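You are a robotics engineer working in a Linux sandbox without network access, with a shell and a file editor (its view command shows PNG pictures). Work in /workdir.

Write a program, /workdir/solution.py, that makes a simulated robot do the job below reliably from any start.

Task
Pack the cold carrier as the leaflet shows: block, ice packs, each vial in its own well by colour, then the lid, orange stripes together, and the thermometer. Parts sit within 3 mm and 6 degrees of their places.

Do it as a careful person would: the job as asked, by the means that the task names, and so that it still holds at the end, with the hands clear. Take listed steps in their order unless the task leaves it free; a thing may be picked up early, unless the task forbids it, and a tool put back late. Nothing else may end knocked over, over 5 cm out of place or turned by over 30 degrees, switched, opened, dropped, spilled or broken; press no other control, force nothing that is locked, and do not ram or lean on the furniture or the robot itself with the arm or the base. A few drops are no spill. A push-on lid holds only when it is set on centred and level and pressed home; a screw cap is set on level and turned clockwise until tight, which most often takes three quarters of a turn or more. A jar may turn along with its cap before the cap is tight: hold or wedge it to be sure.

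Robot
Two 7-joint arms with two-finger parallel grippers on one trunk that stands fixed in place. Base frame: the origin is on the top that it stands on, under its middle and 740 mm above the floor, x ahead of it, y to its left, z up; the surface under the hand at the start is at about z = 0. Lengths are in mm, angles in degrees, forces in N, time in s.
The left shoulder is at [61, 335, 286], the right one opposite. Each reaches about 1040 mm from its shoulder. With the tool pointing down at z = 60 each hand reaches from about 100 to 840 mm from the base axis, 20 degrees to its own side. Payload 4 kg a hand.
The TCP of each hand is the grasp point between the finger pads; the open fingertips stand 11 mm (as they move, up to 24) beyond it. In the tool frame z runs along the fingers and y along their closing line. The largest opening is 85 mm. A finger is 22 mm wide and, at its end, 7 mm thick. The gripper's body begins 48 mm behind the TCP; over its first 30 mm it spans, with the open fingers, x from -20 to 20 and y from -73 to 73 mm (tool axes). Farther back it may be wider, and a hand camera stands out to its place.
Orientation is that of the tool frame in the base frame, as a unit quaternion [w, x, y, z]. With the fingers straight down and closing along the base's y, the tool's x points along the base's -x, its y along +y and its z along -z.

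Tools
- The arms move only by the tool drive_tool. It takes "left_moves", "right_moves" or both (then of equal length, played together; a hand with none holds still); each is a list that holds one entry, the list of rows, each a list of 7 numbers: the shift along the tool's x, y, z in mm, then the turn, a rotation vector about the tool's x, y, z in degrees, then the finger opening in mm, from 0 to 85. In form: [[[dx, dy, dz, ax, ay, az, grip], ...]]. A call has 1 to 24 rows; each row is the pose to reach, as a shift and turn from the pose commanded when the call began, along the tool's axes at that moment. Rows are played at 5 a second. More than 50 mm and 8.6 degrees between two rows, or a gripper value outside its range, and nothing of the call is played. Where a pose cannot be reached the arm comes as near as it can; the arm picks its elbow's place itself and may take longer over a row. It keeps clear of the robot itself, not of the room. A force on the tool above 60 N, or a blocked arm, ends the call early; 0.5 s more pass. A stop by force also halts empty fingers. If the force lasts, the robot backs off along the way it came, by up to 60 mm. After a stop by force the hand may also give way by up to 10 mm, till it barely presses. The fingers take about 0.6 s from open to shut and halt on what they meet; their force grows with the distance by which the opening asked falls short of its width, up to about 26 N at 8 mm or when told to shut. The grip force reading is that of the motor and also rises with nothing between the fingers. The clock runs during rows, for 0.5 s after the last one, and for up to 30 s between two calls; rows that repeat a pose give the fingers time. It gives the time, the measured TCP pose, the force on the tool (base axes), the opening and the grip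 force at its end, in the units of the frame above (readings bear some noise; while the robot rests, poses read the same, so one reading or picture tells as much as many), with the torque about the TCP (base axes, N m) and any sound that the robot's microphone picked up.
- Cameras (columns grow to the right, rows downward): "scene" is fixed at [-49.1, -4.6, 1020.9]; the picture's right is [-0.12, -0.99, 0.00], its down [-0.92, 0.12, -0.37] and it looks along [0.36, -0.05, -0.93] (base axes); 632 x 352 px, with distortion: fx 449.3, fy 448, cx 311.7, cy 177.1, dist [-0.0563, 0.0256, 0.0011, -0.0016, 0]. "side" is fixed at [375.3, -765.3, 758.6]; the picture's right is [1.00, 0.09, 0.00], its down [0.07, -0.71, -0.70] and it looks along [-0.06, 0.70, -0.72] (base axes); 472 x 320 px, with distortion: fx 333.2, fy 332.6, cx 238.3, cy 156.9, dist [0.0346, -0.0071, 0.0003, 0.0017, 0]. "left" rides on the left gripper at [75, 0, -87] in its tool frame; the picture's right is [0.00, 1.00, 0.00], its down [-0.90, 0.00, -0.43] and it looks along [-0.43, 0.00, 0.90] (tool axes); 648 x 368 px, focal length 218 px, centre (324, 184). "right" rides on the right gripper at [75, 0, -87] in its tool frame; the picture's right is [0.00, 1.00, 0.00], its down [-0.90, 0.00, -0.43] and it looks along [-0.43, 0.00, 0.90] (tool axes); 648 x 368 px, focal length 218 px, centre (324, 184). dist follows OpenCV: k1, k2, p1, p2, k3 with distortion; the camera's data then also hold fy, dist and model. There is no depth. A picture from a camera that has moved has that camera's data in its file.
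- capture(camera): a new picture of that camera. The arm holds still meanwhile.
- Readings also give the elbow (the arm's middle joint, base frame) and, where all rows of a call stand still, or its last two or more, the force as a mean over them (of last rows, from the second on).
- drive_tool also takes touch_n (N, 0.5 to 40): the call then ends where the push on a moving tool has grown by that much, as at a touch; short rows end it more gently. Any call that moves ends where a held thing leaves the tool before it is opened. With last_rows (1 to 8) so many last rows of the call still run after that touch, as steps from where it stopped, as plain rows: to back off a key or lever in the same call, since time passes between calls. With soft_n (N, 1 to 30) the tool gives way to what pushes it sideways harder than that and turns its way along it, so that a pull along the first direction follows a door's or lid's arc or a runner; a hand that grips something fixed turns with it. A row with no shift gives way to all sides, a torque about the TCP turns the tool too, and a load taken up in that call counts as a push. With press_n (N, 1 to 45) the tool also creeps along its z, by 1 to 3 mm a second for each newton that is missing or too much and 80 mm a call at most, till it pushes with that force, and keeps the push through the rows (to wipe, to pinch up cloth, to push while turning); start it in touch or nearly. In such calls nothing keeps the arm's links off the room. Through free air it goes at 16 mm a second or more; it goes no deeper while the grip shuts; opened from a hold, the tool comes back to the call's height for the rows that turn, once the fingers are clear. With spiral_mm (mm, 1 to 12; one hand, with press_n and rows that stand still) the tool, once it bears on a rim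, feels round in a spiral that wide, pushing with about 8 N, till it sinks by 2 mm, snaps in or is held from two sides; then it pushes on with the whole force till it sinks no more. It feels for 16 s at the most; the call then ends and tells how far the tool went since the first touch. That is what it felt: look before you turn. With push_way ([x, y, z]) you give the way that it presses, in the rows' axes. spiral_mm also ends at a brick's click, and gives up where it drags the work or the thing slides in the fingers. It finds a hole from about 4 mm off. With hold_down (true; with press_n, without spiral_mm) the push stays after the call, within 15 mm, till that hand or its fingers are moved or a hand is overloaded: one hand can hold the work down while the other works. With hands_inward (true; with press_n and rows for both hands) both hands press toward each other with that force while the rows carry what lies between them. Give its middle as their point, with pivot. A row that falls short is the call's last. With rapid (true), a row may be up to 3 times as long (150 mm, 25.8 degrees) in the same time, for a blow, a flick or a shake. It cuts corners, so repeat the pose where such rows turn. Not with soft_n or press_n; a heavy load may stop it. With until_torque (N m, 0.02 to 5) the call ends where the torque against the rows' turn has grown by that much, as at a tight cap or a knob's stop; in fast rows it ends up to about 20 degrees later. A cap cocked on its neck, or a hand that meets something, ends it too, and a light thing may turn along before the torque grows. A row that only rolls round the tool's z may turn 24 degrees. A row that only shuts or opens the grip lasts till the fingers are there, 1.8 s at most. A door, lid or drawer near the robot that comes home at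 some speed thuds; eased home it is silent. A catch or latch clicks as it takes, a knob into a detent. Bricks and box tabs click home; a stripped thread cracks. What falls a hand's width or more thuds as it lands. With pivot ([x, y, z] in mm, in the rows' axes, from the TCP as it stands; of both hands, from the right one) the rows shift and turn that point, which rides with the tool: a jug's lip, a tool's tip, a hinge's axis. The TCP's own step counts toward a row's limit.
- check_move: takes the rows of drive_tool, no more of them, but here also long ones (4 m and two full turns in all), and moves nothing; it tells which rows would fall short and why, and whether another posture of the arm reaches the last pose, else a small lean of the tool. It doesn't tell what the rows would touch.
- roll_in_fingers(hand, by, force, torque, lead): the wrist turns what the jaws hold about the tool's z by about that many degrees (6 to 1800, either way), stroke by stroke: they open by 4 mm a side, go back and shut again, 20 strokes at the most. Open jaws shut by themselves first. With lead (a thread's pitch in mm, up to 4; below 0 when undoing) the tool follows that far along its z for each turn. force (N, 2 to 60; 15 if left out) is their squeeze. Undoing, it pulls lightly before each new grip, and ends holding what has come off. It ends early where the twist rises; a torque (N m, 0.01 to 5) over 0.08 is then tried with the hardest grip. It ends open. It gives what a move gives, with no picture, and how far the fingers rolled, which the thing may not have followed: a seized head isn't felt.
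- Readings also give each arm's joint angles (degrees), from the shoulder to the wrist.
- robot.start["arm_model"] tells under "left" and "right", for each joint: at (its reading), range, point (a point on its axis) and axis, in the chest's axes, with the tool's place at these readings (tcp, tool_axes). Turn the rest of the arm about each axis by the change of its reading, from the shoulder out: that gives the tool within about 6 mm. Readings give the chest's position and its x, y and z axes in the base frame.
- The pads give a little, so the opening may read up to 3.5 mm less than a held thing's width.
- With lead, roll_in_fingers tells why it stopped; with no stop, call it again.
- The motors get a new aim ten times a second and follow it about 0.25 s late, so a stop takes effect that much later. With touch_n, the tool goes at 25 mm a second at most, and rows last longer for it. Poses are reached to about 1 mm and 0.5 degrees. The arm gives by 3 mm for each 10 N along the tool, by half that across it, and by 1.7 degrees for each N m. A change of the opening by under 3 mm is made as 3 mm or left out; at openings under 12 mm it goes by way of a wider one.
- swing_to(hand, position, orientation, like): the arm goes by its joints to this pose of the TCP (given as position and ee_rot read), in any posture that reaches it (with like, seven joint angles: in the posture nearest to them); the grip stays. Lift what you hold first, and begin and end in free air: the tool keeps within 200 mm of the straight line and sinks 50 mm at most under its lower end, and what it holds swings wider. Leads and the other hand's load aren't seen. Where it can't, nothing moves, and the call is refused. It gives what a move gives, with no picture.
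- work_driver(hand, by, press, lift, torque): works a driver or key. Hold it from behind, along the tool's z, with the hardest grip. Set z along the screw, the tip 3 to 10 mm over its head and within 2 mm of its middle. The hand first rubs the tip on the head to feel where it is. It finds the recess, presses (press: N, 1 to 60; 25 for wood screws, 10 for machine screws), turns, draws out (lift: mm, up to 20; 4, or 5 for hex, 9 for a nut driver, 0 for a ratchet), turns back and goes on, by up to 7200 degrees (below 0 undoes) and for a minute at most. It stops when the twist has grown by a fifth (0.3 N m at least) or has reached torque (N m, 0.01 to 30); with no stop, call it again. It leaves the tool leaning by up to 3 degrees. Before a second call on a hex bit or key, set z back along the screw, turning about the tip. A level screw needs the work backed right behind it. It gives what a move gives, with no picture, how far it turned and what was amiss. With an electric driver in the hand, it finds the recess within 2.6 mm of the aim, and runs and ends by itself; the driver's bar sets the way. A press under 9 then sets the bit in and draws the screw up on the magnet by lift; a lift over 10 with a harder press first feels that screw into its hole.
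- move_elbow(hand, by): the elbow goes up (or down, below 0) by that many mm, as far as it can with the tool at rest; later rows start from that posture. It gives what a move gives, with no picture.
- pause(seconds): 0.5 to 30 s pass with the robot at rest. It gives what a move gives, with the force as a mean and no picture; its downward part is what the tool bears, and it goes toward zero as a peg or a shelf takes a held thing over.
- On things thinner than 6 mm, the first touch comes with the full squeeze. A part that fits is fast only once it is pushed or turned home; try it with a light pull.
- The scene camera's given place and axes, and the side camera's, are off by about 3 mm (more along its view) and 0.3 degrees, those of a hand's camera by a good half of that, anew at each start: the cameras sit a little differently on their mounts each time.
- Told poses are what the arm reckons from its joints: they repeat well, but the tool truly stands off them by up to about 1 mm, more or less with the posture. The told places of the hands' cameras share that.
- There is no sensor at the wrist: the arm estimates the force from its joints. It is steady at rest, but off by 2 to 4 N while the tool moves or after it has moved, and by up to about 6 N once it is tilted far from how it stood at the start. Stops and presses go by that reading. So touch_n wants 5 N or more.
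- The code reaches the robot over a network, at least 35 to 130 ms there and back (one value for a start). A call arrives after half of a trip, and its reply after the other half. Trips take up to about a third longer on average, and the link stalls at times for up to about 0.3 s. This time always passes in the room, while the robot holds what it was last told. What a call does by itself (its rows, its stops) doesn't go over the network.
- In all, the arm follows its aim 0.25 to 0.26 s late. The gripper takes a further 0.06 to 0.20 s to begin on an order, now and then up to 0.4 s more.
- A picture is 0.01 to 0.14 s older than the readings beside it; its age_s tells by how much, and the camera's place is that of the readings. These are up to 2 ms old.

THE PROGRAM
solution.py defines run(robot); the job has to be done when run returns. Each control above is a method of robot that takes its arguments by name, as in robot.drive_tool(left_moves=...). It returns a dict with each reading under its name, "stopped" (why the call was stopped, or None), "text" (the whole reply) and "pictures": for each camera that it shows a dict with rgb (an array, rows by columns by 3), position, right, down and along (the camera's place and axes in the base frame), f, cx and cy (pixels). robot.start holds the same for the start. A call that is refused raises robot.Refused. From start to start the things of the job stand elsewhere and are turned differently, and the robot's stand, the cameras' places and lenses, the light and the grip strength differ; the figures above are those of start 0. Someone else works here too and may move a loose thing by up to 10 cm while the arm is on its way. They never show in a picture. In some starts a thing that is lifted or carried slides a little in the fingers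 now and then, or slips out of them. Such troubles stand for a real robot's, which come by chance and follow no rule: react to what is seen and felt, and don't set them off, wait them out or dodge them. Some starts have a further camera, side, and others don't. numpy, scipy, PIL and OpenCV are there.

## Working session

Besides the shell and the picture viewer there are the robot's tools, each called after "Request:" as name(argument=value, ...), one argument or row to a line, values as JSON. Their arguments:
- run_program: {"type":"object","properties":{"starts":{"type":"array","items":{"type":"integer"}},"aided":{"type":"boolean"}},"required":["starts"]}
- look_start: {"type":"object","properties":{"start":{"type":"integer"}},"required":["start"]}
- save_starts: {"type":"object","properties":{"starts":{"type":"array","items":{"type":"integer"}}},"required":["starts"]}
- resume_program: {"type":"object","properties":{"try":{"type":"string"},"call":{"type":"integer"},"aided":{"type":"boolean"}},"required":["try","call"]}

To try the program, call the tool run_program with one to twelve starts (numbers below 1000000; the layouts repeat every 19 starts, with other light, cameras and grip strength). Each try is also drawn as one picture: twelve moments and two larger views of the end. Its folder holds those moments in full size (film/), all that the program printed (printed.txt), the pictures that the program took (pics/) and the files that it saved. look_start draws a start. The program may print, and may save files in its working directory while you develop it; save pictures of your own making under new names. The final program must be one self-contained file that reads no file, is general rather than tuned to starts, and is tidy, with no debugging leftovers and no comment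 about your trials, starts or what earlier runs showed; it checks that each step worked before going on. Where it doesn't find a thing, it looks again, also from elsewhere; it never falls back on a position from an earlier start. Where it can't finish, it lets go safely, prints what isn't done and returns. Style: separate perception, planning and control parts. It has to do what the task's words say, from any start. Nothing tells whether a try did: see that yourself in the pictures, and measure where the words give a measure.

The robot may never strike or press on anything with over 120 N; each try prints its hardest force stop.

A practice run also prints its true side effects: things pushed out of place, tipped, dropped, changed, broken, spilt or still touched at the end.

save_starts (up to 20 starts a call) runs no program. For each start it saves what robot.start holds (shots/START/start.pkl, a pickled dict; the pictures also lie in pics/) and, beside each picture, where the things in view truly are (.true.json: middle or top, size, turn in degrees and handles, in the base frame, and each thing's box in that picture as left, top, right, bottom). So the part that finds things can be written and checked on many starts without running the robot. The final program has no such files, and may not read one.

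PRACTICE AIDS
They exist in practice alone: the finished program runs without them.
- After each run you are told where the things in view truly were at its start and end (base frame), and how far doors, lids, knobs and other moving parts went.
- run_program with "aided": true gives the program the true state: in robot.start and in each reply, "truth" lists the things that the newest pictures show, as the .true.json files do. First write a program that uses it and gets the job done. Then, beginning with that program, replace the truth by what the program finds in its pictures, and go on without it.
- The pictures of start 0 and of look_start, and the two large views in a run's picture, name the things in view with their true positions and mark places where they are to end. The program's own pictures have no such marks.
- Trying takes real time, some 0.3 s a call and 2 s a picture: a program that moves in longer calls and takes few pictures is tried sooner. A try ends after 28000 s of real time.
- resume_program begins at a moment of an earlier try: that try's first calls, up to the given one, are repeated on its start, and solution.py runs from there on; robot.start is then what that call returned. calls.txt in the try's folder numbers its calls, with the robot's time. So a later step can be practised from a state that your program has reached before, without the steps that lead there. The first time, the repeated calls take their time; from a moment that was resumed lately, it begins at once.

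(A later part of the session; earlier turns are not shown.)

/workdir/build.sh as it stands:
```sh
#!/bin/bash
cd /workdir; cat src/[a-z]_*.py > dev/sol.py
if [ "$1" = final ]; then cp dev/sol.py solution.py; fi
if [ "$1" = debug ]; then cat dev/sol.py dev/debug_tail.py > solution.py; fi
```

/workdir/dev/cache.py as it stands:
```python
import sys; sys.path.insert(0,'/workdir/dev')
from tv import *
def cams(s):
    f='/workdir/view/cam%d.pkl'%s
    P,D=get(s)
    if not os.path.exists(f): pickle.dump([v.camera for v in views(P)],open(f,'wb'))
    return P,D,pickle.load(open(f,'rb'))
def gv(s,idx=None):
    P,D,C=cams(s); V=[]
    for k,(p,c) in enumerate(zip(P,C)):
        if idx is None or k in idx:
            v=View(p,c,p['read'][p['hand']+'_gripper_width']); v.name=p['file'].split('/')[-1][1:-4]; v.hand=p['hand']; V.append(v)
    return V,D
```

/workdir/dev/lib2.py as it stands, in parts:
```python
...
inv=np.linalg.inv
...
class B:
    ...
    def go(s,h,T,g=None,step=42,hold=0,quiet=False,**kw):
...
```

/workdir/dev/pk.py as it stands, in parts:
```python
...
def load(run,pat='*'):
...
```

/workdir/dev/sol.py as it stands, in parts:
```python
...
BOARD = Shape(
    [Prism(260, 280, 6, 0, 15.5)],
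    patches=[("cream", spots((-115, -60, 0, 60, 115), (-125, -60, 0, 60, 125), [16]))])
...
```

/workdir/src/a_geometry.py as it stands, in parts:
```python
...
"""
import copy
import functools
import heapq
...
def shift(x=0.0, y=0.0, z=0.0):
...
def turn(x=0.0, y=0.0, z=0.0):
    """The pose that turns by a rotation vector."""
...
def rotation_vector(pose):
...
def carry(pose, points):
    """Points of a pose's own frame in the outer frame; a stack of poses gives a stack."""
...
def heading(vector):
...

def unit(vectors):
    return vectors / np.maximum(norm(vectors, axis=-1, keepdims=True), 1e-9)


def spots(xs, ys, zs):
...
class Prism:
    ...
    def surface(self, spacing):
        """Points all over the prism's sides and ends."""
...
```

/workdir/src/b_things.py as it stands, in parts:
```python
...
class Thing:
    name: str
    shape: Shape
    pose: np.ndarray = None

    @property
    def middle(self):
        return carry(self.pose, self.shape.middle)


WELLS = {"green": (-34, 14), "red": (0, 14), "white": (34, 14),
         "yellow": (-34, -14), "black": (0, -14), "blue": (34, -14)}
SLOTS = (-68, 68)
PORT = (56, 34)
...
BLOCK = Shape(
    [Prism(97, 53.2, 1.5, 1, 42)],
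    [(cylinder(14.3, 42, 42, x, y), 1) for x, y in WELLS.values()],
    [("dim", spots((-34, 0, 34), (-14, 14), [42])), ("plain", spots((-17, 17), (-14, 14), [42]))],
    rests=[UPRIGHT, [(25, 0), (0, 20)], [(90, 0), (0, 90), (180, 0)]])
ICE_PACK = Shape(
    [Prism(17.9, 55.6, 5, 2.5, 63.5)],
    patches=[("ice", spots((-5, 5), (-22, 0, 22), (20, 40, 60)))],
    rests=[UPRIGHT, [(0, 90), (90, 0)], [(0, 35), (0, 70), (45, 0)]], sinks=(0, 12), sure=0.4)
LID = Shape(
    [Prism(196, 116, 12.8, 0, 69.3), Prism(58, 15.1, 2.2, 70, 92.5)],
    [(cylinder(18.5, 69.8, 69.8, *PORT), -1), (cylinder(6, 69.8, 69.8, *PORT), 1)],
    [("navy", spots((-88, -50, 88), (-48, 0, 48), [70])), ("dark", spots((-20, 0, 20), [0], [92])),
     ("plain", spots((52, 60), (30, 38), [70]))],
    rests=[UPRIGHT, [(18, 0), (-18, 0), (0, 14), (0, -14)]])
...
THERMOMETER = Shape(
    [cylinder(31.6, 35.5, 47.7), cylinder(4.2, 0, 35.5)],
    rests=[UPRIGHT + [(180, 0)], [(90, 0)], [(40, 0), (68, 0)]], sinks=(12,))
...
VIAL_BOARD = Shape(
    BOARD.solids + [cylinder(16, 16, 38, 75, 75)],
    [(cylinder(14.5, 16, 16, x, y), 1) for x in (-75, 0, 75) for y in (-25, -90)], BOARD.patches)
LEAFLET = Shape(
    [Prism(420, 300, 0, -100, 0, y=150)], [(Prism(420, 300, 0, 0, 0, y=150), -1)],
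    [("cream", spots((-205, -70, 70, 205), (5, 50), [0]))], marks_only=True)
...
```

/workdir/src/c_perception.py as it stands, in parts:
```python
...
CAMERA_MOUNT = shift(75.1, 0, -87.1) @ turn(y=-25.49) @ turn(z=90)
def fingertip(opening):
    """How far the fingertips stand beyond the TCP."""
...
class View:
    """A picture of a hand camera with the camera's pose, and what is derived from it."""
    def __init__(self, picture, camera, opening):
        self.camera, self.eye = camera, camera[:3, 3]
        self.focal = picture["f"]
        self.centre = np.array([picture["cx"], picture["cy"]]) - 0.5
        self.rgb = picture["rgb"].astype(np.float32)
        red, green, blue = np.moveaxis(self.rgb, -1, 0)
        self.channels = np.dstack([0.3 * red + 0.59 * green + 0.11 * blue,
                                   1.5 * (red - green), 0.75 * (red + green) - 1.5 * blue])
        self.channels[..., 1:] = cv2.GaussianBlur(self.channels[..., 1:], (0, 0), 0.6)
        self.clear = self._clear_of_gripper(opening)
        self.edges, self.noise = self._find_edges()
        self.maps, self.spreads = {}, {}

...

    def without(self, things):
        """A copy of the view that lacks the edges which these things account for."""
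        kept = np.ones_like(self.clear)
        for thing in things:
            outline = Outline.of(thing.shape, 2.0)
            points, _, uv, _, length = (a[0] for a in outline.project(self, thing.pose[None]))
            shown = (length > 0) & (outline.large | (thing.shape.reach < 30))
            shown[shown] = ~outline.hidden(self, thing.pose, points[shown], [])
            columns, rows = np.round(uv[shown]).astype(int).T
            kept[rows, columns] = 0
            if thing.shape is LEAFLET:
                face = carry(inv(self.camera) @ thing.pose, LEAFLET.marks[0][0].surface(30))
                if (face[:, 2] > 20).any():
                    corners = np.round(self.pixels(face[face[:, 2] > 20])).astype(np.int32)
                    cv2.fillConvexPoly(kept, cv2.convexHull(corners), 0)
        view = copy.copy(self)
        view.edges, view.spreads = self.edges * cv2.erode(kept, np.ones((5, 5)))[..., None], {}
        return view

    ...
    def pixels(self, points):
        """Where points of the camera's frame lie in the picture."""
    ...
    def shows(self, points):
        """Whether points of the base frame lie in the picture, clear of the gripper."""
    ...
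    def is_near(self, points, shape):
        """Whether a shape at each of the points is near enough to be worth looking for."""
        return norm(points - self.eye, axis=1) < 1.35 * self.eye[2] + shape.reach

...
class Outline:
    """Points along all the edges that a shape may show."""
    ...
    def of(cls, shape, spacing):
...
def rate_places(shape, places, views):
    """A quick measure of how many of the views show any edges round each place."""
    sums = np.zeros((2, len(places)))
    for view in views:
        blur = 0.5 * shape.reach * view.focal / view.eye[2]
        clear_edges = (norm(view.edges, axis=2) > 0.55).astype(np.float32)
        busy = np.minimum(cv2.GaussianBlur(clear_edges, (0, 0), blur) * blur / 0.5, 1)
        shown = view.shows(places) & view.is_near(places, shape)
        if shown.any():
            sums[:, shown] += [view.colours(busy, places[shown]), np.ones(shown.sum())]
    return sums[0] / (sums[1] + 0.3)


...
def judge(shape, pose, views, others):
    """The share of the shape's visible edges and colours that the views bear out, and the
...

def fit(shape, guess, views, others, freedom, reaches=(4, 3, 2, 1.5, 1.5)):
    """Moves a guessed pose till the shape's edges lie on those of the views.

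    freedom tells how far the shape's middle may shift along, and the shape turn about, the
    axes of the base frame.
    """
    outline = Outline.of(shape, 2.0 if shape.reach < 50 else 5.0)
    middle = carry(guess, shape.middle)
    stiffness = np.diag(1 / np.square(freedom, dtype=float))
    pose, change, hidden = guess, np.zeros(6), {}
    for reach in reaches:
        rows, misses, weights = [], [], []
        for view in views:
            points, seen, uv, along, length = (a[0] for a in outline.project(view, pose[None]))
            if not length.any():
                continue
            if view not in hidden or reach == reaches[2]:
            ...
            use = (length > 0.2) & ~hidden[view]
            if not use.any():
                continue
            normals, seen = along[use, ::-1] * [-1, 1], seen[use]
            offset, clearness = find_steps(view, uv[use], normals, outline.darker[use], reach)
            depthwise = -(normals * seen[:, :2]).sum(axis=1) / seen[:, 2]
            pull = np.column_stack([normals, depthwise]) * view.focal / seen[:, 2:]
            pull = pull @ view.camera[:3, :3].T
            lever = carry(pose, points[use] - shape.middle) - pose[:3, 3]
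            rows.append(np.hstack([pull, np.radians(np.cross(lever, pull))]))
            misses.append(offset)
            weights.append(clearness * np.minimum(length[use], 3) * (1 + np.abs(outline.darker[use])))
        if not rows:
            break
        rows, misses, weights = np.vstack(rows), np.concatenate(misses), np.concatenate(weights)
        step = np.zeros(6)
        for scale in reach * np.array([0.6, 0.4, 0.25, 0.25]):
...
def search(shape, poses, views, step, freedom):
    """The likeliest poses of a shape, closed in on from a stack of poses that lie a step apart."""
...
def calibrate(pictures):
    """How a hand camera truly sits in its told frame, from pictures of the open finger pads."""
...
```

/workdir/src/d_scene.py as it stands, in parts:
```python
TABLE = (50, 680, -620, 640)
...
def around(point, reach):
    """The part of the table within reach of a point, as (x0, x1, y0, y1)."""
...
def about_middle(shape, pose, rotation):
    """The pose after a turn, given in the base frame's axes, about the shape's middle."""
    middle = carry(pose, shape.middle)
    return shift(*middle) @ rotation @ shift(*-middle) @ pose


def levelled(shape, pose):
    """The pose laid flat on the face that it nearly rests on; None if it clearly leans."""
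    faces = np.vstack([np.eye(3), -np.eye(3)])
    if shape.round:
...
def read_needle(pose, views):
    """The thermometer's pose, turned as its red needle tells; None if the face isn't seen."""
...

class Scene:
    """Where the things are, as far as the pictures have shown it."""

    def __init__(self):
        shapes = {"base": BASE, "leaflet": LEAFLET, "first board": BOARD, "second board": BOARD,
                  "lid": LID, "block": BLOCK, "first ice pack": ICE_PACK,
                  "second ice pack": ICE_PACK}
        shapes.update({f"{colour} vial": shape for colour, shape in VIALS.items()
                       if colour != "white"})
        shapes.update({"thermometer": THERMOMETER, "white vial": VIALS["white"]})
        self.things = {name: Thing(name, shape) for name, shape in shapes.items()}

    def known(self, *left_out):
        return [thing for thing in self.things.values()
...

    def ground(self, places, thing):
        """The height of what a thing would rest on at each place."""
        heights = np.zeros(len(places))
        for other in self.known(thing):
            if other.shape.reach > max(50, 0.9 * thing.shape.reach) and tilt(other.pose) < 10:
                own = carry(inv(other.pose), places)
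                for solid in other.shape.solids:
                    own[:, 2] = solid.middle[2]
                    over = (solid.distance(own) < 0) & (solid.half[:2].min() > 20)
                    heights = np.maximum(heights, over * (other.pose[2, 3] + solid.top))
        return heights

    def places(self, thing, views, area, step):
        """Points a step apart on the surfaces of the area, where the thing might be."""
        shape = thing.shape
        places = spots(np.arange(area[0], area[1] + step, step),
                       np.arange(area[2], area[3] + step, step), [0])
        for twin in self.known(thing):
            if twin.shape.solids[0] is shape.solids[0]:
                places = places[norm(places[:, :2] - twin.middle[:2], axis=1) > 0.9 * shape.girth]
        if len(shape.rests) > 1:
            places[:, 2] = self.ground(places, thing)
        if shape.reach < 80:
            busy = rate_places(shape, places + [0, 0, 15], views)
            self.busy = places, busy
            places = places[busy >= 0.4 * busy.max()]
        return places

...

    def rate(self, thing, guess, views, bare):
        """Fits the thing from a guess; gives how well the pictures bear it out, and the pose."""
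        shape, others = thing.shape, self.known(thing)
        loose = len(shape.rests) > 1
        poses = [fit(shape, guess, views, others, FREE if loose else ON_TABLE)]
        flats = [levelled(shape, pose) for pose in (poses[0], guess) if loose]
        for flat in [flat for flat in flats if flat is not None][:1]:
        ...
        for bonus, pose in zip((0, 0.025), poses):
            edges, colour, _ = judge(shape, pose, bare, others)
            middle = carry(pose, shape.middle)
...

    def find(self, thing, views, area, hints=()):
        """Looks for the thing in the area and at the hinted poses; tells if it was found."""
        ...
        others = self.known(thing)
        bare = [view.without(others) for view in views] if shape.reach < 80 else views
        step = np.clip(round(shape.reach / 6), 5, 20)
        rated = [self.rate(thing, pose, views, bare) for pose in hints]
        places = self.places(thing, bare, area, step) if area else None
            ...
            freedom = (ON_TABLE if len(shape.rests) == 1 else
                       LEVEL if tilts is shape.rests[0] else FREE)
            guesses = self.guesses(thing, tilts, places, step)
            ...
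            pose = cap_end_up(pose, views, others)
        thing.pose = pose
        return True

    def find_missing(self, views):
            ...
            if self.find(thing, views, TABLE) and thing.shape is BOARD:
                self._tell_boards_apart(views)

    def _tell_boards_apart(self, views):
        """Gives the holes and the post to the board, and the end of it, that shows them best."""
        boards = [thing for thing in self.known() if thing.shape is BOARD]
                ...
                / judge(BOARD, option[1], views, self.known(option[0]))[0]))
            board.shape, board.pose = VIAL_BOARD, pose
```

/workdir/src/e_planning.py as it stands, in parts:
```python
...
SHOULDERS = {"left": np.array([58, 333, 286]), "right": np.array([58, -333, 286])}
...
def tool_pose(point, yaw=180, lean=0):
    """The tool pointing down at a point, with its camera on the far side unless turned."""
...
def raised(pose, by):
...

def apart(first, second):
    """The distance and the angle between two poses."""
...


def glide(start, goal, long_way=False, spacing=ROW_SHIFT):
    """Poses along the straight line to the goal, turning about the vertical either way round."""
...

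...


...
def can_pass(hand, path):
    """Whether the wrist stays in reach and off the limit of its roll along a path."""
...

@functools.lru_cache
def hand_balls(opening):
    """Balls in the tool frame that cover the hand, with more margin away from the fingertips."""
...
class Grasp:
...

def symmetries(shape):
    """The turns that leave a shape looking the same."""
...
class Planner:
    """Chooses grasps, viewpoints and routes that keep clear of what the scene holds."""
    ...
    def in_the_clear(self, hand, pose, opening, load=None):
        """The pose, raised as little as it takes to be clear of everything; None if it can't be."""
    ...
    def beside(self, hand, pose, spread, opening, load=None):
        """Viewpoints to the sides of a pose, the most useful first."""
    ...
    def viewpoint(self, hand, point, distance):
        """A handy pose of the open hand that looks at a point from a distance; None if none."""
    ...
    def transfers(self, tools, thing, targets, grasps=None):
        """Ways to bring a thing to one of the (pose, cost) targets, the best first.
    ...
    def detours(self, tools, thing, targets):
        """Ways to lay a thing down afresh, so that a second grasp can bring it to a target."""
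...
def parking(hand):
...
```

```bash
cd /workdir; python3 - <<'E'
p='src/e_planning.py'; s=open(p).read()
i=s.index("def symmetries"); j=s.index("@functools.lru_cache\ndef grasps_of")
sym=s[i:j]; s=s[:i]+s[j:]
i=s.index("def apart"); j=s.index("def glide")
ap=s[i:j]; s=s[:i]+s[j:]
open(p,'w').write(s)
p='src/a_geometry.py'; s=open(p).read()
s=s.replace("def unit(",ap+"def unit(")
open(p,'w').write(s)
p='src/b_things.py'; s=open(p).read()
s=s.replace('''    pose: np.ndarray = None

''','''    pose: np.ndarray = None
    last_place: np.ndarray = None                # where it was when it was lost
    turn_known: bool = False                     # of the thermometer: its needle has been seen
    doubtful: bool = False                       # the pictures bear its pose out only weakly
    refuted: list = field(default_factory=list)  # places where it seemed to be but wasn't

''')
s=s.rstrip()+'''

# The leaflet: each part in its order, with its seat in the frame of the carrier's base, the part
# that has the hole for it, and how deep it goes into that hole.
Step = collections.namedtuple("Step", "seat support depth")
STEPS = {"block": Step(shift(z=24), "base", 28),
         "first ice pack": Step(shift(SLOTS[0], 0, 16), "base", 36),
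         "second ice pack": Step(shift(SLOTS[1], 0, 16), "base", 36),
         **{f"{colour} vial": Step(shift(*well, 40), "block", 26) for colour, well in WELLS.items()},
         "lid": Step(shift(z=42), "base", 10),
         "thermometer": Step(shift(*PORT, 78), "lid", 35)}


'''+sym
open(p,'w').write(s)
p='src/a_geometry.py'; s=open(p).read()
s=s.replace("import copy\n","import collections\nimport copy\n")
open(p,'w').write(s)

p='src/c_perception.py'; s=open(p).read()
s=s.replace('''        self.camera, self.eye = camera, camera[:3, 3]
''','''        self.camera, self.eye = camera, camera[:3, 3]
        self.distance = self.eye[2]  # about how far away the things in it are
''')
s=s.replace("1.35 * self.eye[2]","1.35 * self.distance").replace("view.focal / view.eye[2]","view.focal / view.distance")
s=s.replace('''    def without(self, things):''','''    def from_tool(self, tool):
        """A copy of the view that is told in the frame of the tool, to look at its load."""
        view = copy.copy(self)
        view.camera = inv(tool) @ self.camera
        view.eye, view.distance = view.camera[:3, 3], 160
        return view

    def past(self, load):
        """A copy of the view with the part masked out that a thing in the hand covers."""
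        kept = np.ones_like(self.clear)
        for solid in load.shape.solids:
            uv = self.pixels(carry(inv(self.camera) @ load.pose, solid.surface(12)))
            cv2.fillConvexPoly(kept, cv2.convexHull(np.round(uv).astype(np.int32)), 0)
        view = copy.copy(self)
        view.clear = self.clear * cv2.erode(kept, np.ones((7, 7)))
        view.edges, view.spreads = self.edges * view.clear[..., None], {}
        return view

    def without(self, things):''')
s=s.replace('''def fit(shape, guess, views, others, freedom, reaches=(4, 3, 2, 1.5, 1.5)):
    """Moves a guessed pose till the shape's edges lie on those of the views.

    freedom tells how far the shape's middle may shift along, and the shape turn about, the
    axes of the base frame.
    """
    outline = Outline.of(shape, 2.0 if shape.reach < 50 else 5.0)
    middle = carry(guess, shape.middle)
''','''def fit(shape, guess, views, others, freedom, reaches=(4, 3, 2, 1.5, 1.5), pivot=None):
    """Moves a guessed pose till the shape's edges lie on those of the views.

    freedom tells how far the pivot, by default the shape's middle, may shift along, and the
    shape turn about, the axes of the views' frame.
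    """
    outline = Outline.of(shape, 2.0 if shape.reach < 50 else 5.0)
    pivot = shape.middle if pivot is None else pivot
    middle = carry(guess, pivot)
''').replace("lever = carry(pose, points[use] - shape.middle) - pose[:3, 3]","lever = (points[use] - pivot) @ pose[:3, :3].T")
open(p,'w').write(s)

p='src/d_scene.py'; s=open(p).read()
s=s.replace('''class Scene:
''','''def measure_load(load, views, opening):
    """The pose of a thing in the fingers, from views in the tool's frame; None if not seen.

    The pads fix it along their closing line; it can only slide on them and turn about that line.
    """
    shape = load.shape
    pinch = np.array([0, 0, fingertip(opening) - 6])
    pivot = carry(inv(load.pose), pinch)

    def rate(guess, freedom):
        pose = fit(shape, guess, views, [], freedom, pivot=pivot)
        edges, colour, _ = judge(shape, pose, views, [])
        return edges * min(1, colour + 0.25), pose

    kept = rate(load.pose, (0.15, 0.3, 0.15, 0.1, 0.3, 0.1))
    slides = np.array([shift(*(pinch + [x, 0, z])) @ turn(y=angle) @ shift(*-pinch) @ load.pose
                       for x, z, angle in spots(range(-9, 10, 3), range(-6, 16, 3), range(-40, 41, 5))])
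    guesses = [load.pose, *search(shape, slides, views, 3, (5, 0, 5, 0, 5, 0))]
    slid = [rate(guess, (1, 0.3, 3, 0.1, 5, 0.1)) for guess in guesses]
    slid = [(score - 0.03 - 0.003 * sum(apart(pose @ shift(*pivot), load.pose @ shift(*pivot))), pose)
            for score, pose in slid]
    score, pose = max([kept, *slid], key=lambda pair: pair[0])
    measure_load.scores = kept, max(slid, key=lambda pair: pair[0])
    return pose if score > 0.2 else None


class Scene:
''')
s=s.replace('''for name, shape in shapes.items()}
''','''for name, shape in shapes.items()}
        self.holes = []  # places where a board has, or may have, a hole
''')
s=s.replace('''    def ground(self''','''    def seat(self, name):
        """The pose in which a part is to end, from that of the part that takes it."""
        seat, support, _ = STEPS[name]
        carrier, holder = self.things["base"].pose, self.things[support]
        if support in STEPS and holder.pose is not None:
            options = [holder.pose @ turned @ inv(STEPS[support].seat)
                       for turned in symmetries(holder.shape)]
            carrier = min(options, key=lambda option: apart(option, carrier)[1])
        return carrier @ seat

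    def is_seated(self, name):
        """Whether a part sits all the way down in its own hole."""
        thing, support = self.things[name], STEPS[name].support
        if thing.pose is None or (support in STEPS and not self.is_seated(support)):
            return False
        seat, top = self.seat(name), np.array([0, 0, thing.shape.height])
        pose = min((thing.pose @ turned for turned in symmetries(thing.shape)),
                   key=lambda pose: apart(pose, seat)[1])
        off = carry(pose, top) - carry(seat, top)
        return (norm(off[:2]) < 5 and abs(off[2]) < 2.8
                and apart(pose, seat)[1] < (16 if thing.shape.round else 5))

    def needle_error(self):
        """How far the thermometer is turned from the way that the leaflet shows."""
        turned = inv(self.seat("thermometer")) @ self.things["thermometer"].pose
        return heading(turned[:, 0])

    def is_done(self, name):
        thing = self.things[name]
        return self.is_seated(name) and not (thing.turn_known and abs(self.needle_error()) > 3.5)

    def ground(self''')
s=s.replace('''        if len(shape.rests) > 1:
            places[:, 2] = self.ground(places, thing)
''','''        for place in thing.refuted:
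            places = places[norm(places[:, :2] - place[:2], axis=1) > 30]
        if thing.name in STEPS:
            seated = thing.name == "lid" and self.is_seated("lid")
            places[:, 2] = thing.pose[2, 3] if seated else self.ground(places, thing)
''')
s=s.replace("            self.busy = places, busy\n","")
s=s.replace('''            middle = carry(pose, shape.middle)
            taken = any(norm(other.middle - middle) < 0.8 * shape.girth for other in others
                        if abs(other.shape.reach - shape.reach) < 5)
            buried = loose and carry(pose, shape.skin)[:, 2].min() < -5
            rated.append((0 if taken or buried else (edges + bonus) * min(1, colour + 0.25), pose))
        return max(rated, key=lambda pair: pair[0])
''','''            rated.append(((edges + bonus) * min(1, colour + 0.25) * self.has_room(thing, pose), pose))
        return max(rated, key=lambda pair: pair[0])

    def has_room(self, thing, pose):
        """Whether the thing can have that pose without being in the table or in another thing."""
        shape = thing.shape
        if shape is LEAFLET:
            return True
        skin, middle = carry(pose, shape.skin), carry(pose, shape.middle)
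        top = skin[skin[:, 2] > skin[:, 2].max() - 3]
        for other in self.known(thing):
            if abs(other.shape.reach - shape.reach) < 5 and norm(other.middle - middle) < 0.8 * shape.girth:
                return False
            if other.shape.reach > shape.reach + 10:
                own = carry(inv(other.pose), top)
                if min(solid.distance(own).min() for solid in other.shape.solids) < -5:
                    return False
        return skin[:, 2].min() > -5
''')
s=s.replace('''        thing.pose = pose
        return True
''','''        needle = read_needle(pose, views) if shape is THERMOMETER else None
        thing.pose, thing.turn_known = pose if needle is None else needle, needle is not None
        thing.doubtful = score < shape.sure
        return True

    def lose(self, thing):
        thing.last_place, thing.pose = thing.middle, None

    def follow_carrier(self, views):
        """Finds the carrier again, with all that is in it; tells if it was found."""
        seated = [self.things[name] for name in STEPS if self.is_seated(name)]
        lead = self.things["lid" if self.is_seated("lid") else "base"]
        before = lead.pose
        if not self.find(lead, views, around(lead.middle, 120), [before]):
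            return False
        for thing in seated + [self.things["base"]]:
            if thing is not lead:
                thing.pose = lead.pose @ inv(before) @ thing.pose
        return True

    def refine_block(self, views):
        """Measures where the seated block lies within the play of its pocket."""
        block = self.things["block"]
        pose = fit(BLOCK, self.seat("block"), views, self.known(block), (1, 1, 1, 0.1, 0.1, 1))
        block.pose = pose if max(apart(pose, self.seat("block"))) < 2.5 else self.seat("block")

    def review(self, views, *left_out):
        """Notes which of the other parts in the views have been moved."""
        for thing in self.known(*left_out):
            if thing.name not in STEPS or self.is_seated(thing.name):
                continue
            others = self.known(thing)
            if judge(thing.shape, thing.pose, views, others)[2] < 6 * thing.shape.reach:
                continue
            if self.rate(thing, thing.pose, views, views)[0] < 0.5 * thing.shape.sure:
                before = thing.pose
                if self.find(thing, views, around(thing.middle, 120)) and thing.doubtful:
                    thing.pose = before
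''')
s=s.replace('''                self._tell_boards_apart(views)
''','''                self._tell_boards_apart(views)
            if thing.shape is ICE_PACK and thing.pose is not None:
                self.holes += list(carry(thing.pose, spots([0], (-20, 20), [0])))
''')
s=s.replace('''            board.shape, board.pose = VIAL_BOARD, pose
''','''            board.shape, board.pose = VIAL_BOARD, pose
            self.holes += [carry(pose, hole.middle) for hole, _ in VIAL_BOARD.marks]
''')
open(p,'w').write(s)
E
cat > src/f_control.py <<'E'
# ======================================================================================
# Control
# ======================================================================================


class Mishap(Exception):
    """An attempt has gone wrong; the step can be tried again."""


class Unfinished(Exception):
    """The job can't be finished."""


class Arm:
    """One arm with its gripper and its camera, driven in the base frame."""

    def __init__(self, robot, hand):
        self.robot, self.hand = robot, hand
        self.reading = robot.start
        self.bias = np.zeros(3)  # of the position that is read, against that of the camera
        self.lens = np.eye(4)    # the camera's true pose in its told frame
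        self.aim = self.pose     # the pose that the present command stands for
        self.order = 85          # the opening that is asked for
        self.load = None         # the thing in the fingers, with its pose in the tool's frame
        self.grasp = None

    @property
    def pose(self):
        w, x, y, z = self.reading[f"{self.hand}_ee_rot"]
        pose = shift(*(self.reading[f"{self.hand}_position"] - self.bias))
        pose[:3, :3] = Rotation.from_quat([x, y, z, w]).as_matrix()
        return pose

    @property
    def width(self):
        return self.reading[f"{self.hand}_gripper_width"]

    @property
    def opening(self):
        return self.grasp.width if self.load else self.order

    def _rows(self, poses):
        steps = inv(self.aim) @ np.array(poses)
        return {f"{self.hand}_moves": [[[*step[:3, 3].tolist(), *rotation_vector(step).tolist(),
                                         float(self.order)] for step in steps]]}

    def _drive(self, poses, **options):
        """Plays one call; tells whether the tool has come to its last pose."""
        try:
            self.reading = self.robot.drive_tool(**self._rows(poses), **options)
        except self.robot.Refused as refusal:
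            raise Mishap(f"a move was refused: {refusal}") from refusal
        distance, angle = apart(self.pose, poses[-1])
        arrived = not self.reading["stopped"] and distance < 6 and angle < 4 and "press_n" not in options
        miss = inv(poses[-1]) @ self.pose
        self.aim = (poses[-1] @ shift(*0.5 * miss[:3, 3]) @ turn(*0.4 * rotation_vector(miss))
                    if arrived else self.pose)
        if self.load and abs(self.width - self.grasp.width) > 5:
            raise Mishap(f"the {self.load.name} has slipped")
        return arrived

    def can_follow(self, path):
        rows = path[::-1][::len(path) // 24 + 1][::-1]
        try:
            return "fall short" not in self.robot.check_move(**self._rows(rows))["text"]
        except self.robot.Refused:
            return False

    def follow(self, path):
        path = path + path[-1:]
        for first in range(0, len(path), 23):
            if not self._drive(path[first:first + 23]):
                raise Mishap(f"the {self.hand} arm was stopped on its way")

    def rise(self, height):
        self.follow(glide(self.aim, raised(self.aim, height), spacing=20))

    def settle(self, pose):
        """Brings the tool onto a nearby pose as exactly as it goes."""
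        for _ in range(3):
            distance, angle = apart(self.pose, pose)
            if distance < 0.45 and angle < 0.35:
                break
            self.follow(glide(self.aim, pose))

    def lower(self, pose, force):
        """Sinks to a pose unless it touches something first; gives the height that is left."""
        path = glide(self.aim, pose, spacing=max(3.0, apart(self.aim, pose)[0] / 22))
        self._drive(path + path[-1:], touch_n=force)
        return self.pose[2, 3] - pose[2, 3]

    def press(self, force, **options):
        """Pushes straight down."""
        self._drive([self.aim] * 6, press_n=force, push_way=(-self.aim[2, :3]).tolist(), **options)

    def grip(self, opening):
        self.order = opening
        self._drive([self.aim])

    def take_picture(self):
        """A picture, the camera's told pose and the tool's pose."""
        picture = self.robot.capture(camera=self.hand)["pictures"][self.hand]
        told = shift(*picture["position"])
        axes = np.column_stack([picture["right"], picture["down"], picture["along"]])
        told[:3, :3] = Rotation.from_matrix(axes).as_matrix()
        tool = told @ inv(CAMERA_MOUNT)
        self.bias += 0.3 * (self.pose - tool)[:3, 3]
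        return picture, told, tool

    def look(self):
        picture, told, tool = self.take_picture()
        return View(picture, told @ self.lens, self.width), tool


E
cat > src/g_job.py <<'E'
SURVEY = {"right": ((480, -40), (300, -40), (300, -260), (480, -260), (480, -480), (300, -480)),
          "left": ((480, 480), (480, 300), (480, 120), (300, 120), (300, 300), (300, 480))}
ATTEMPTS = 9


class Packer:
    """Carries out the leaflet's steps, looking before and after each."""

    def __init__(self, robot):
        self.arms = {hand: Arm(robot, hand) for hand in SHOULDERS}
        self.scene = Scene()
        self.planner = Planner(self.scene)

    def pack(self):
        self.first_survey()
        attempts = collections.Counter()
        while self.undone():
            thing = self.scene.things[self.undone()[0]]
            attempts[thing] += 1
            if attempts[thing] > ATTEMPTS:
                raise Unfinished(f"the {thing.name} won't go in")
            try:
                self.carry_out(thing)
            except Mishap as mishap:
                print(f"Trying again: {mishap}.")
                self.recover()

    def undone(self):
        if self.scene.things["base"].pose is None:
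            return list(STEPS)
        return [name for name in STEPS if not self.scene.is_done(name)]

    # Moving about

    def move(self, arm, goal):
        routes = self.planner.routes(arm.hand, arm.aim, goal, arm.opening, arm.load)
        for path in itertools.islice(routes, 4):
            if len(path) < 4 or arm.can_follow(path):
                return arm.follow(path)
        self.planner.failures.append((arm.hand, goal))
        raise Mishap(f"the {arm.hand} hand has no way to {goal[:3, 3].round()}")

    def park(self, arm):
        if max(apart(arm.aim, parking(arm.hand))) > 10:
            self.move(arm, parking(arm.hand))

    def use(self, hand):
        """The arm of that hand, with the other one out of its way."""
        for arm in self.arms.values():
            if arm.hand != hand:
                self.park(arm)
        return self.arms[hand]

    # Looking

    def first_survey(self):
        """Calibrates the hand cameras on the open fingers and finds everything on the table."""
        views = []
        for hand, points in SURVEY.items():
            arm, shots = self.use(hand), []
            for point in points:
                self.move(arm, tool_pose((*point, 300)))
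                shots.append(arm.take_picture())
            arm.lens = calibrate([picture for picture, _, _ in shots])
            views += [View(picture, told @ arm.lens, 85) for picture, told, _ in shots]
        self.scene.find_missing(views)

    def look_from(self, arm, poses):
        """The views, each with the tool's pose, from those of the poses that can be reached."""
        seen = []
        for pose in poses:
            if next(self.planner.routes(arm.hand, arm.aim, pose, arm.opening, arm.load), None):
                self.move(arm, pose)
                seen.append(arm.look())
        if not seen:
            raise Mishap("there is no place to look from")
        return seen

    def look_over(self, points, distance):
        """Views of points on the table, each by the nearer hand."""
        views = []
        side = np.median([point[1] for point in points])
        split = 0 if np.ptp([point[1] for point in points]) > 300 else np.copysign(1e4, -side)
        for hand, own in (("right", lambda y: y <= split), ("left", lambda y: y > split)):
            poses = [self.planner.viewpoint(hand, point, distance) for point in points if own(point[1])]
            poses = [pose for pose in poses if pose is not None]
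            if poses:
                arm = self.use(hand)
                arm.order = 85
                views += [view for view, _ in self.look_from(arm, poses)]
        return views

    def seek(self, thing):
        """Looks for a lost thing round its last place, then all over the table."""
        rounds = [(spots((300, 480), range(-480, 481, 192), [0]), 300, TABLE),
                  (spots((200, 360, 520), range(-480, 481, 160), [0]), 190, TABLE)]
        if thing.last_place is not None:
            ring = thing.last_place * [1, 1, 0] + [(-55, -70, 0), (55, -70, 0), (55, 70, 0), (-55, 70, 0)]
            rounds.insert(0, (ring, 190, around(thing.last_place, 170)))
        for points, distance, area in rounds:
            views = self.look_over(sorted(points, key=lambda point: point[1]), distance)
            hints = [self.scene.seat(thing.name)] if thing.name in STEPS else []
            if self.scene.find(thing, views, area, hints):
                self.scene.review(views, thing)
                return
        raise Unfinished(f"the {thing.name} is not to be found")

    def inspect(self, arm, thing, pose, distance):
        """Measures a thing from two viewpoints that lie the distance back from a tool pose."""
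        hover = self.planner.in_the_clear(arm.hand, pose @ shift(z=-distance), arm.opening)
        if hover is None:
            self.planner.failures.append((arm.hand, pose))
            raise Mishap(f"there is no room to look at the {thing.name}")
        sides = self.planner.beside(arm.hand, hover, 70, arm.opening)[:1]
        views = [view for view, _ in self.look_from(arm, sides + [hover])]
        if not self.scene.find(thing, views, around(thing.middle, 115), [thing.pose]):
            if thing.doubtful:
                thing.refuted.append(thing.middle)
            self.scene.lose(thing)
            raise Mishap(f"the {thing.name} is not where it was")
        self.scene.review(views, thing)

    # The steps

    def targets(self, thing):
        """The poses in which a part counts as seated, each with how much less it is wanted."""
        seat = self.scene.seat(thing.name)
        return [(seat @ turned, 60 * (thing.turn_known and index > 0))
                for index, turned in enumerate(symmetries(thing.shape))]

    def plan(self, thing, hands):
        """The best transfer, and whether it ends in the seat rather than at a stop on the way."""
        tools = {hand: self.arms[hand].aim for hand in hands}
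        if self.scene.is_seated(thing.name):
            return next(self.planner.transfers(tools, thing, self.targets(thing)[:1]), None), True
        direct = next(self.planner.transfers(tools, thing, self.targets(thing)), None)
        if direct and direct.cost < 260:
            return direct, True
        detour = next(self.planner.detours(tools, thing, self.targets(thing)), None)
        return (direct, True) if direct and not (detour and detour.cost < direct.cost + 80) else (detour, False)

    def carry_out(self, thing):
        for needed in (self.scene.things["base"], thing):
            if needed.pose is None:
                self.seek(needed)
        transfer, direct = self.plan(thing, self.arms)
        for _ in range(4):
            if transfer is None:
                raise Unfinished(f"the {thing.name} can't be taken where it is")
            arm, viewed = self.use(transfer.hand), transfer.pick
            arm.order = transfer.opening
            if thing.doubtful:
                self.inspect(arm, thing, tool_pose(thing.middle, heading(viewed[:, 0]) + 180), 140)
            self.inspect(arm, thing, viewed, 70)
            if self.scene.is_done(thing.name):
                return
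            transfer, direct = self.plan(thing, [arm.hand])
            if transfer is None:
                transfer, direct = self.plan(thing, self.arms)
            elif apart(transfer.pick, viewed)[0] < 25 and apart(transfer.pick, viewed)[1] < 50:
                break
        else:
            raise Mishap(f"the {thing.name} doesn't stay where it is seen")
        in_its_hole = self.scene.is_seated(thing.name)
        self.pick(arm, thing, transfer)
        if in_its_hole:
            arm.follow(next(path for path in (glide(arm.aim, transfer.place, way) for way in (False, True))
                            if can_pass(arm.hand, path)))
            arm.settle(transfer.place)
            self.let_go(arm, transfer.release)
        elif direct:
            self.insert(arm, thing)
        else:
            return self.set_down(arm, transfer)
        self.verify(arm, thing)

    def pick(self, arm, thing, transfer):
        arm.order = transfer.opening
        above = self.planner.in_the_clear(arm.hand, raised(transfer.pick, 25), arm.opening)
        self.planner.failures.append((arm.hand, transfer.pick))
        if above is None:
            raise Mishap(f"there is no room over the {thing.name}")
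        self.move(arm, above)
        arm.settle(above)
        short = arm.lower(transfer.pick, 9)
        if short > 3:
            raise Mishap(f"the fingers met something on the way to the {thing.name}")
        if arm.reading["stopped"]:
            arm.follow([raised(transfer.pick, max(short, 0) + 1)])
        else:
            arm.settle(transfer.pick)
        arm.grip(0)
        if abs(arm.width - transfer.grasp.width) > 4:
            arm.grip(transfer.opening)
            raise Mishap(f"the fingers didn't close on the {thing.name}")
        self.planner.failures.pop()
        off = (inv(arm.pose) @ transfer.pick)[:3, 3] * [1, 0, 1]
        arm.load = Thing(thing.name, thing.shape, shift(*off) @ inv(transfer.grasp.pose))
        arm.grasp = transfer.grasp
        self.scene.lose(thing)

    def placing(self, arm, targets):
        """The best way to bring the thing in the fingers to one of the targets."""
        grasp = Grasp(inv(arm.load.pose), arm.grasp.width, 0)
        thing = self.scene.things[arm.load.name]
        transfer = next(self.planner.transfers({arm.hand: arm.aim}, thing, targets, [grasp]), None)
        if transfer is None:
            raise Mishap(f"the {thing.name} can't be put in the way it is held")
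        return transfer

    def line_up(self, arm, thing):
        """Measures the load and the carrier from over the seat; gives the transfer that is left."""
        step, height = STEPS[thing.name], 25
        spread = 55 + 2 * np.abs(carry(arm.load.pose, thing.shape.skin)[:, 1]).max()
        for _ in range(4):
            place = self.placing(arm, self.targets(thing)).place
            hover = self.planner.in_the_clear(arm.hand, raised(place, step.depth + height), arm.opening, arm.load)
            if hover is None:
                raise Mishap("there is no room over the carrier")
            sides = self.planner.beside(arm.hand, hover, spread, arm.opening, arm.load)
            seen = self.look_from(arm, sides[:2] + [hover])
            held = measure_load(arm.load, [view.from_tool(tool) for view, tool in seen[-2:]], arm.width)
            if held is None:
                raise Mishap(f"the {thing.name} hangs in the fingers in an unknown way")
            arm.load.pose = held
            views = [view.past(Thing(thing.name, thing.shape, tool @ held)) for view, tool in seen]
            if not self.scene.follow_carrier(views):
                height += 70
                continue
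            if step.support == "block":
                self.scene.refine_block(views)
            transfer = self.placing(arm, self.targets(thing))
            if height == 25 and apart(transfer.place, place)[0] < 20:
                return transfer
            height = 25
        raise Mishap("the carrier is not to be seen")

    def insert(self, arm, thing):
        depth = STEPS[thing.name].depth
        for _ in range(3):
            transfer = self.line_up(arm, thing)
            place = transfer.place
            self.move(arm, self.planner.in_the_clear(arm.hand, raised(place, depth + 20), arm.opening, arm.load))
            if arm.lower(raised(place, depth + 5), 9) < 3:
                arm.settle(raised(place, depth + 5))
                arm.lower(raised(place, -6), 7)
            if arm.pose[2, 3] - place[2, 3] > 2:
                arm.press(12, spiral_mm=4)
            if thing.shape is LID:
                arm.press(22)
            if arm.pose[2, 3] - place[2, 3] < 5:
                return self.let_go(arm, transfer.release)
            arm.rise(depth + 30 + place[2, 3] - arm.pose[2, 3])
        raise Mishap(f"the {thing.name} doesn't find its hole")

    def set_down(self, arm, transfer):
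        above = self.planner.in_the_clear(arm.hand, raised(transfer.place, 30), arm.opening, arm.load)
        self.move(arm, above)
        arm.lower(raised(transfer.place, -8), 6)
        self.let_go(arm, transfer.release)

    def let_go(self, arm, opening):
        load, arm.load = arm.load, None
        self.scene.things[load.name].pose = arm.pose @ load.pose
        arm.grip(opening)
        arm.rise(50)

    def verify(self, arm, thing):
        """Looks whether a part has stayed where it was let go."""
        arm.order = 60
        hover = self.planner.in_the_clear(arm.hand, raised(arm.aim, 20), arm.opening)
        sides = self.planner.beside(arm.hand, hover, 70, arm.opening)[:1]
        views = [view for view, _ in self.look_from(arm, [hover] + sides)]
        if thing.shape is not LID:
            self.scene.follow_carrier(views)
        if not (self.scene.find(thing, views, None, [thing.pose]) and self.scene.is_seated(thing.name)
                or self.scene.find(thing, views, around(thing.middle, 115), [thing.pose])):
            self.scene.lose(thing)

    # Mishaps

    def recover(self):
        """Brings the hands into a safe state: empty, and clear of everything."""
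        for arm in self.arms.values():
            if arm.load and arm.width < 2:
                self.scene.things[arm.load.name].last_place = carry(arm.pose @ arm.load.pose, arm.load.shape.middle)
                arm.load = None
            if arm.pose[2, 3] < 200:
                arm.rise(60)
            if arm.load:
                arm.grasp = Grasp(arm.grasp.pose, arm.width, 0)
                thing = self.scene.things[arm.load.name]
                rests = self.planner.rests(thing, arm.pose[:3, 3])
                self.set_down(arm, self.placing(
                    arm, [(rest @ turned, 0) for rest in rests for turned in symmetries(thing.shape)]))

    def leave(self):
        for arm in self.arms.values():
            self.park(arm)


def run(robot):
    packer = Packer(robot)
    try:
        packer.pack()
        print("The carrier is packed.")
    except (Mishap, Unfinished) as trouble:
        print(f"Stopped: {trouble}. Not done: {', '.join(packer.undone())}.")
    packer.leave()
E
./build.sh; cat > dev/p1.py <<'E'
import sys; sys.path.insert(0,'/workdir/dev')
from s3 import *
class R: pass
def load_scene(s):
    f='/workdir/view/scene%d.pkl'%s
    S=Scene()
    for n,(p,vb) in pickle.load(open(f,'rb')).items():
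        S.things[n].pose=p
        if vb: S.things[n].shape=VIAL_BOARD; S.holes+=[carry(p,h.middle) for h,_ in VIAL_BOARD.marks]
        if 'ice' in n: S.holes+=list(carry(p,spots([0],(-20,20),[0])))
    return S
def desc(T): return '(%d,%d,%d l%d y%d)'%(*T[:3,3],np.degrees(np.arccos(-T[2,2])),heading(-T[:,0]))
if __name__=='__main__':
  for s in map(int,sys.argv[1:]):
    S=load_scene(s); P=Packer.__new__(Packer); P.scene=S; P.planner=Planner(S); P.arms={}
    for h in SHOULDERS: a=R(); a.aim=parking(h); P.arms[h]=a
    out=[]
    for n in STEPS:
        th=S.things[n]
        for k in range(3):
            t=time.time(); tr,direct=P.plan(th,P.arms)
            if tr is None: out.append('**%s NONE'%n); break
            pose=th.pose; th.pose=None; L=Thing(n,th.shape,inv(tr.grasp.pose))
            hov=P.planner.in_the_clear(tr.hand,raised(tr.place,STEPS[n].depth+25),tr.grasp.width,L)
            r=None if hov is None else next(P.planner.routes(tr.hand,tr.pick,hov,tr.grasp.width,L),None)
            th.pose=pose; h2=P.planner.in_the_clear(tr.hand,tr.pick@shift(z=-70),tr.opening)
            r2=None if h2 is None else next(P.planner.routes(tr.hand,P.arms[tr.hand].aim,h2,tr.opening),None)
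            th.pose=tr.place@inv(tr.grasp.pose)
            odd=tr.cost>45 or not r or not r2 or not direct or time.time()-t>2
            if odd: out.append('%s%s %s c%d %s>%s o%d/%d %s %.0fs'%('' if r and r2 else '**',n,tr.hand[0],tr.cost,desc(tr.pick),desc(tr.place),tr.opening,tr.release,r and (len(r),int(max(q[2,3] for q in r))),time.time()-t))
            if hov is not None: P.arms[tr.hand].aim=hov
            if direct: break
        th.pose=S.seat(n)
    print(s,s%19,'\n      '.join(out),flush=True)
E
sed -i 's/bz=.b%.0f.*/pass/' dev/s3.py; export OMP_NUM_THREADS=1 OPENBLAS_NUM_THREADS=1; (timeout 570 python3 dev/s3.py "range(2,14)" 59 61 63 65 67 69 71 73 75 77 > view/o1.txt 2>&1 &  timeout 570 python3 dev/s3.py "range(2,14)" 60 62 64 66 68 70 72 74 76 > view/o2.txt 2>&1; wait); cat view/o1.txt view/o2.txt | sed 's/([0-9]*s)//g; s/green.*blue [0-9/]*//; s/lid.*ice. [0-9/]*//'
```

```text
Traceback (most recent call last):
  File "/workdir/dev/s3.py", line 24, in <module>
    if ok and th.shape.reach<80: pl,b=S.busy; pass
                                      ^^^^^^
AttributeError: 'Scene' object has no attribute 'busy'
Traceback (most recent call last):
  File "/workdir/dev/s3.py", line 24, in <module>
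    if ok and th.shape.reach<80: pl,b=S.busy; pass
                                      ^^^^^^
AttributeError: 'Scene' object has no attribute 'busy'
```

```bash
cd /workdir; sed -i '/S.busy/d' dev/s3.py; export OMP_NUM_THREADS=1 OPENBLAS_NUM_THREADS=1; (timeout 570 python3 dev/s3.py "range(2,14)" 59 61 63 65 67 69 71 73 75 77 > view/o1.txt 2>&1 &  timeout 570 python3 dev/s3.py "range(2,14)" 60 62 64 66 68 70 72 74 76 > view/o2.txt 2>&1; wait); cat view/o1.txt view/o2.txt | sed 's/([0-9]*s)//g; s/green.*blue [0-9/]*//; s/lid.*ice. [0-9/]*//'
```

```text
59 27s VB [] base 64/40 leaf 74/35 vb 68/42 **second board 0/0   th 49/26 white 39/33
61 22s VB ('vb', 0) base 61/31 leaf 71/39 vb 54/0 ib 37/0   **th 53/19 e4 t9 white 50/41
63 29s VB ('vb', 0) base 65/39 leaf 64/34 vb 70/32 ib 47/30   th 42/31 white 55/23
65 20s VB [] base 63/37 leaf 74/41 vb 64/33 **second board 0/0   th 46/20 white 58/26
67 25s VB ('vb', 0) base 60/36 leaf 70/40 vb 63/0 ib 51/30   th 42/31 white 53/26
69 26s VB ('vb', 0) base 63/39 leaf 66/41 vb 63/37 ib 52/31   th 38/27 white 53/25
71 29s VB [] base 60/32 leaf 67/37 vb 59/25 **second board 0/0   th 43/29 white 50/28
73 19s VB ('vb', 0) base 65/39 leaf 75/38 vb 70/38 ib 45/0   th 53/16 white 55/25
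75 19s VB ('vb', 0) base 60/31 leaf 71/33 vb 58/24 ib 43/0   th 50/22 white 55/22
77 18s VB ('vb', 0) base 61/33 leaf 64/40 vb 65/35 ib 42/0   th 47/26 white 55/22
60 23s VB ('vb', 0) base 58/27 leaf 63/34 vb 63/32 ib 44/0   th 54/18 white 49/22
62 21s VB ('vb', 0) base 65/43 leaf 74/42 vb 67/38 ib 46/0   th 50/19 white 58/23
64 20s VB ('vb', 0) base 63/39 leaf 67/36 vb 70/37 ib 46/26   th 47/21 white 45/24
66 21s VB ('vb', 0) base 60/29 leaf 62/29 vb 55/27 ib 37/0   th 45/20 white 41/26
68 35s VB [] base 62/36 leaf 65/35 vb 66/33 **second board 0/0   **th 32/34 e1047 t90 white 38/32
70 25s VB ('vb', 0) base 61/31 leaf 69/39 vb 68/38 ib 44/0   th 40/29 white 51/21
72 20s VB ('vb', 0) base 65/37 leaf 70/36 vb 73/43 ib 49/28   th 45/24 white 56/24
74 23s VB ('vb', 0) base 58/29 leaf 77/24 vb 62/0 ib 41/0   th 51/16 white 48/26
76 24s VB ('vb', 0) base 65/40 leaf 74/41 vb 60/30 ib 48/27   th 47/19 white 44/22
```

```bash
cd /workdir; python3 - <<'E'
p='src/d_scene.py'; s=open(p).read()
s=s.replace('''"leaflet": LEAFLET, "first board": BOARD, "second board": BOARD,
                  "lid": LID, "block"''','''"leaflet": LEAFLET, "lid": LID, "first board": BOARD,
                  "second board": BOARD, "block"''')
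s=s.replace('''        bare = [view.without(others) for view in views] if shape.reach < 80 else views
''','''        bare = [view.without(others) for view in views]
        judged = bare if shape.reach < 50 else views
''').replace("self.rate(thing, pose, views, bare)","self.rate(thing, pose, views, judged)")
s=s.replace("def rate(self, thing, guess, views, bare):","def rate(self, thing, guess, views, judged):").replace("judge(shape, pose, bare, others)","judge(shape, pose, judged, others)")
s=s.replace("LEVEL if tilts is shape.rests[0]","LEVEL if tilts is shape.rests[0]")
open(p,'w').write(s)
E
./build.sh; export OMP_NUM_THREADS=1 OPENBLAS_NUM_THREADS=1; (timeout 570 python3 dev/s3.py "range(2,14)" 59 61 63 65 67 69 71 73 75 77 > view/o1.txt 2>&1 &  timeout 570 python3 dev/s3.py "range(2,14)" 60 62 64 66 68 70 72 74 76 > view/o2.txt 2>&1; wait); cat view/o1.txt view/o2.txt | sed 's/([0-9]*s)//g; s/green.*blue [0-9/]*//; s/block.*ice. [0-9/]*//'
```

```text
59 28s VB ('vb', 0) base 64/40 leaf 74/35 lid 70/11 vb 68/0 **ib 0/33 e14 t0   th 49/26 white 39/31
61 23s VB ('vb', 0) base 61/31 leaf 71/39 lid 71/19 ib 62/0 vb 54/28   **th 53/19 e4 t9 white 50/41
63 32s VB ('vb', 0) base 65/39 leaf 64/34 lid 67/12 vb 70/0 ib 69/48   th 42/31 white 55/23
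65 22s VB [] base 63/37 leaf 74/41 lid 71/0 vb 64/0 **second board 0/11   th 46/20 white 58/26
67 29s VB ('vb', 0) base 60/36 leaf 70/40 lid 74/21 ib 69/29 vb 63/35   th 42/31 white 53/26
69 29s VB ('vb', 0) base 63/39 leaf 66/41 lid 72/10 ib 69/0 vb 63/0   th 38/27 white 53/25
71 32s VB [] base 60/32 leaf 67/37 lid 76/17 vb 59/25 **second board 0/0   th 43/29 white 50/28
73 23s VB ('vb', 0) base 65/39 leaf 75/38 lid 69/10 vb 70/0 ib 62/35   th 53/16 white 55/25
75 21s VB ('vb', 0) base 60/31 leaf 71/33 lid 70/18 vb 58/25 ib 59/10   th 50/22 white 55/22
77 26s VB ('ib', 180) base 61/33 leaf 64/40 lid 69/20 vb 65/30 ib 57/27   th 43/28 white 55/22
60 25s VB ('vb', 0) base 58/27 leaf 63/34 lid 71/10 vb 63/0 ib 61/34   th 54/18 white 49/22
62 31s VB ('ib', 178) base 65/43 leaf 74/42 lid 71/11 vb 67/0 ib 63/33   th 45/34 white 58/23
64 30s VB ('ib', 91) base 63/39 leaf 67/36 lid 72/11 vb 70/0 ib 63/41   th 43/33 white 45/24
66 23s VB ('vb', 0) base 60/29 leaf 62/29 lid 74/23 vb 55/27 ib 63/39   th 45/19 white 41/26
68 39s VB [] base 62/36 leaf 65/35 lid 75/22 vb 66/34 **second board 0/12   **th 32/34 e1047 t90 white 38/32
70 29s VB ('ib', -178) base 61/31 leaf 69/39 lid 74/11 vb 68/38 ib 61/33   th 35/29 white 51/21
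72 30s VB ('ib', 180) base 65/37 leaf 70/36 lid 75/20 vb 73/40 ib 67/39   th 41/33 white 56/24
74 25s VB ('ib', 179) base 58/29 leaf 77/24 lid 79/21 vb 62/25 ib 61/0   th 46/16 white 48/26
76 26s VB ('vb', 0) base 65/40 leaf 74/41 lid 76/11 vb 60/0 ib 65/38   th 47/19 white 44/22
```

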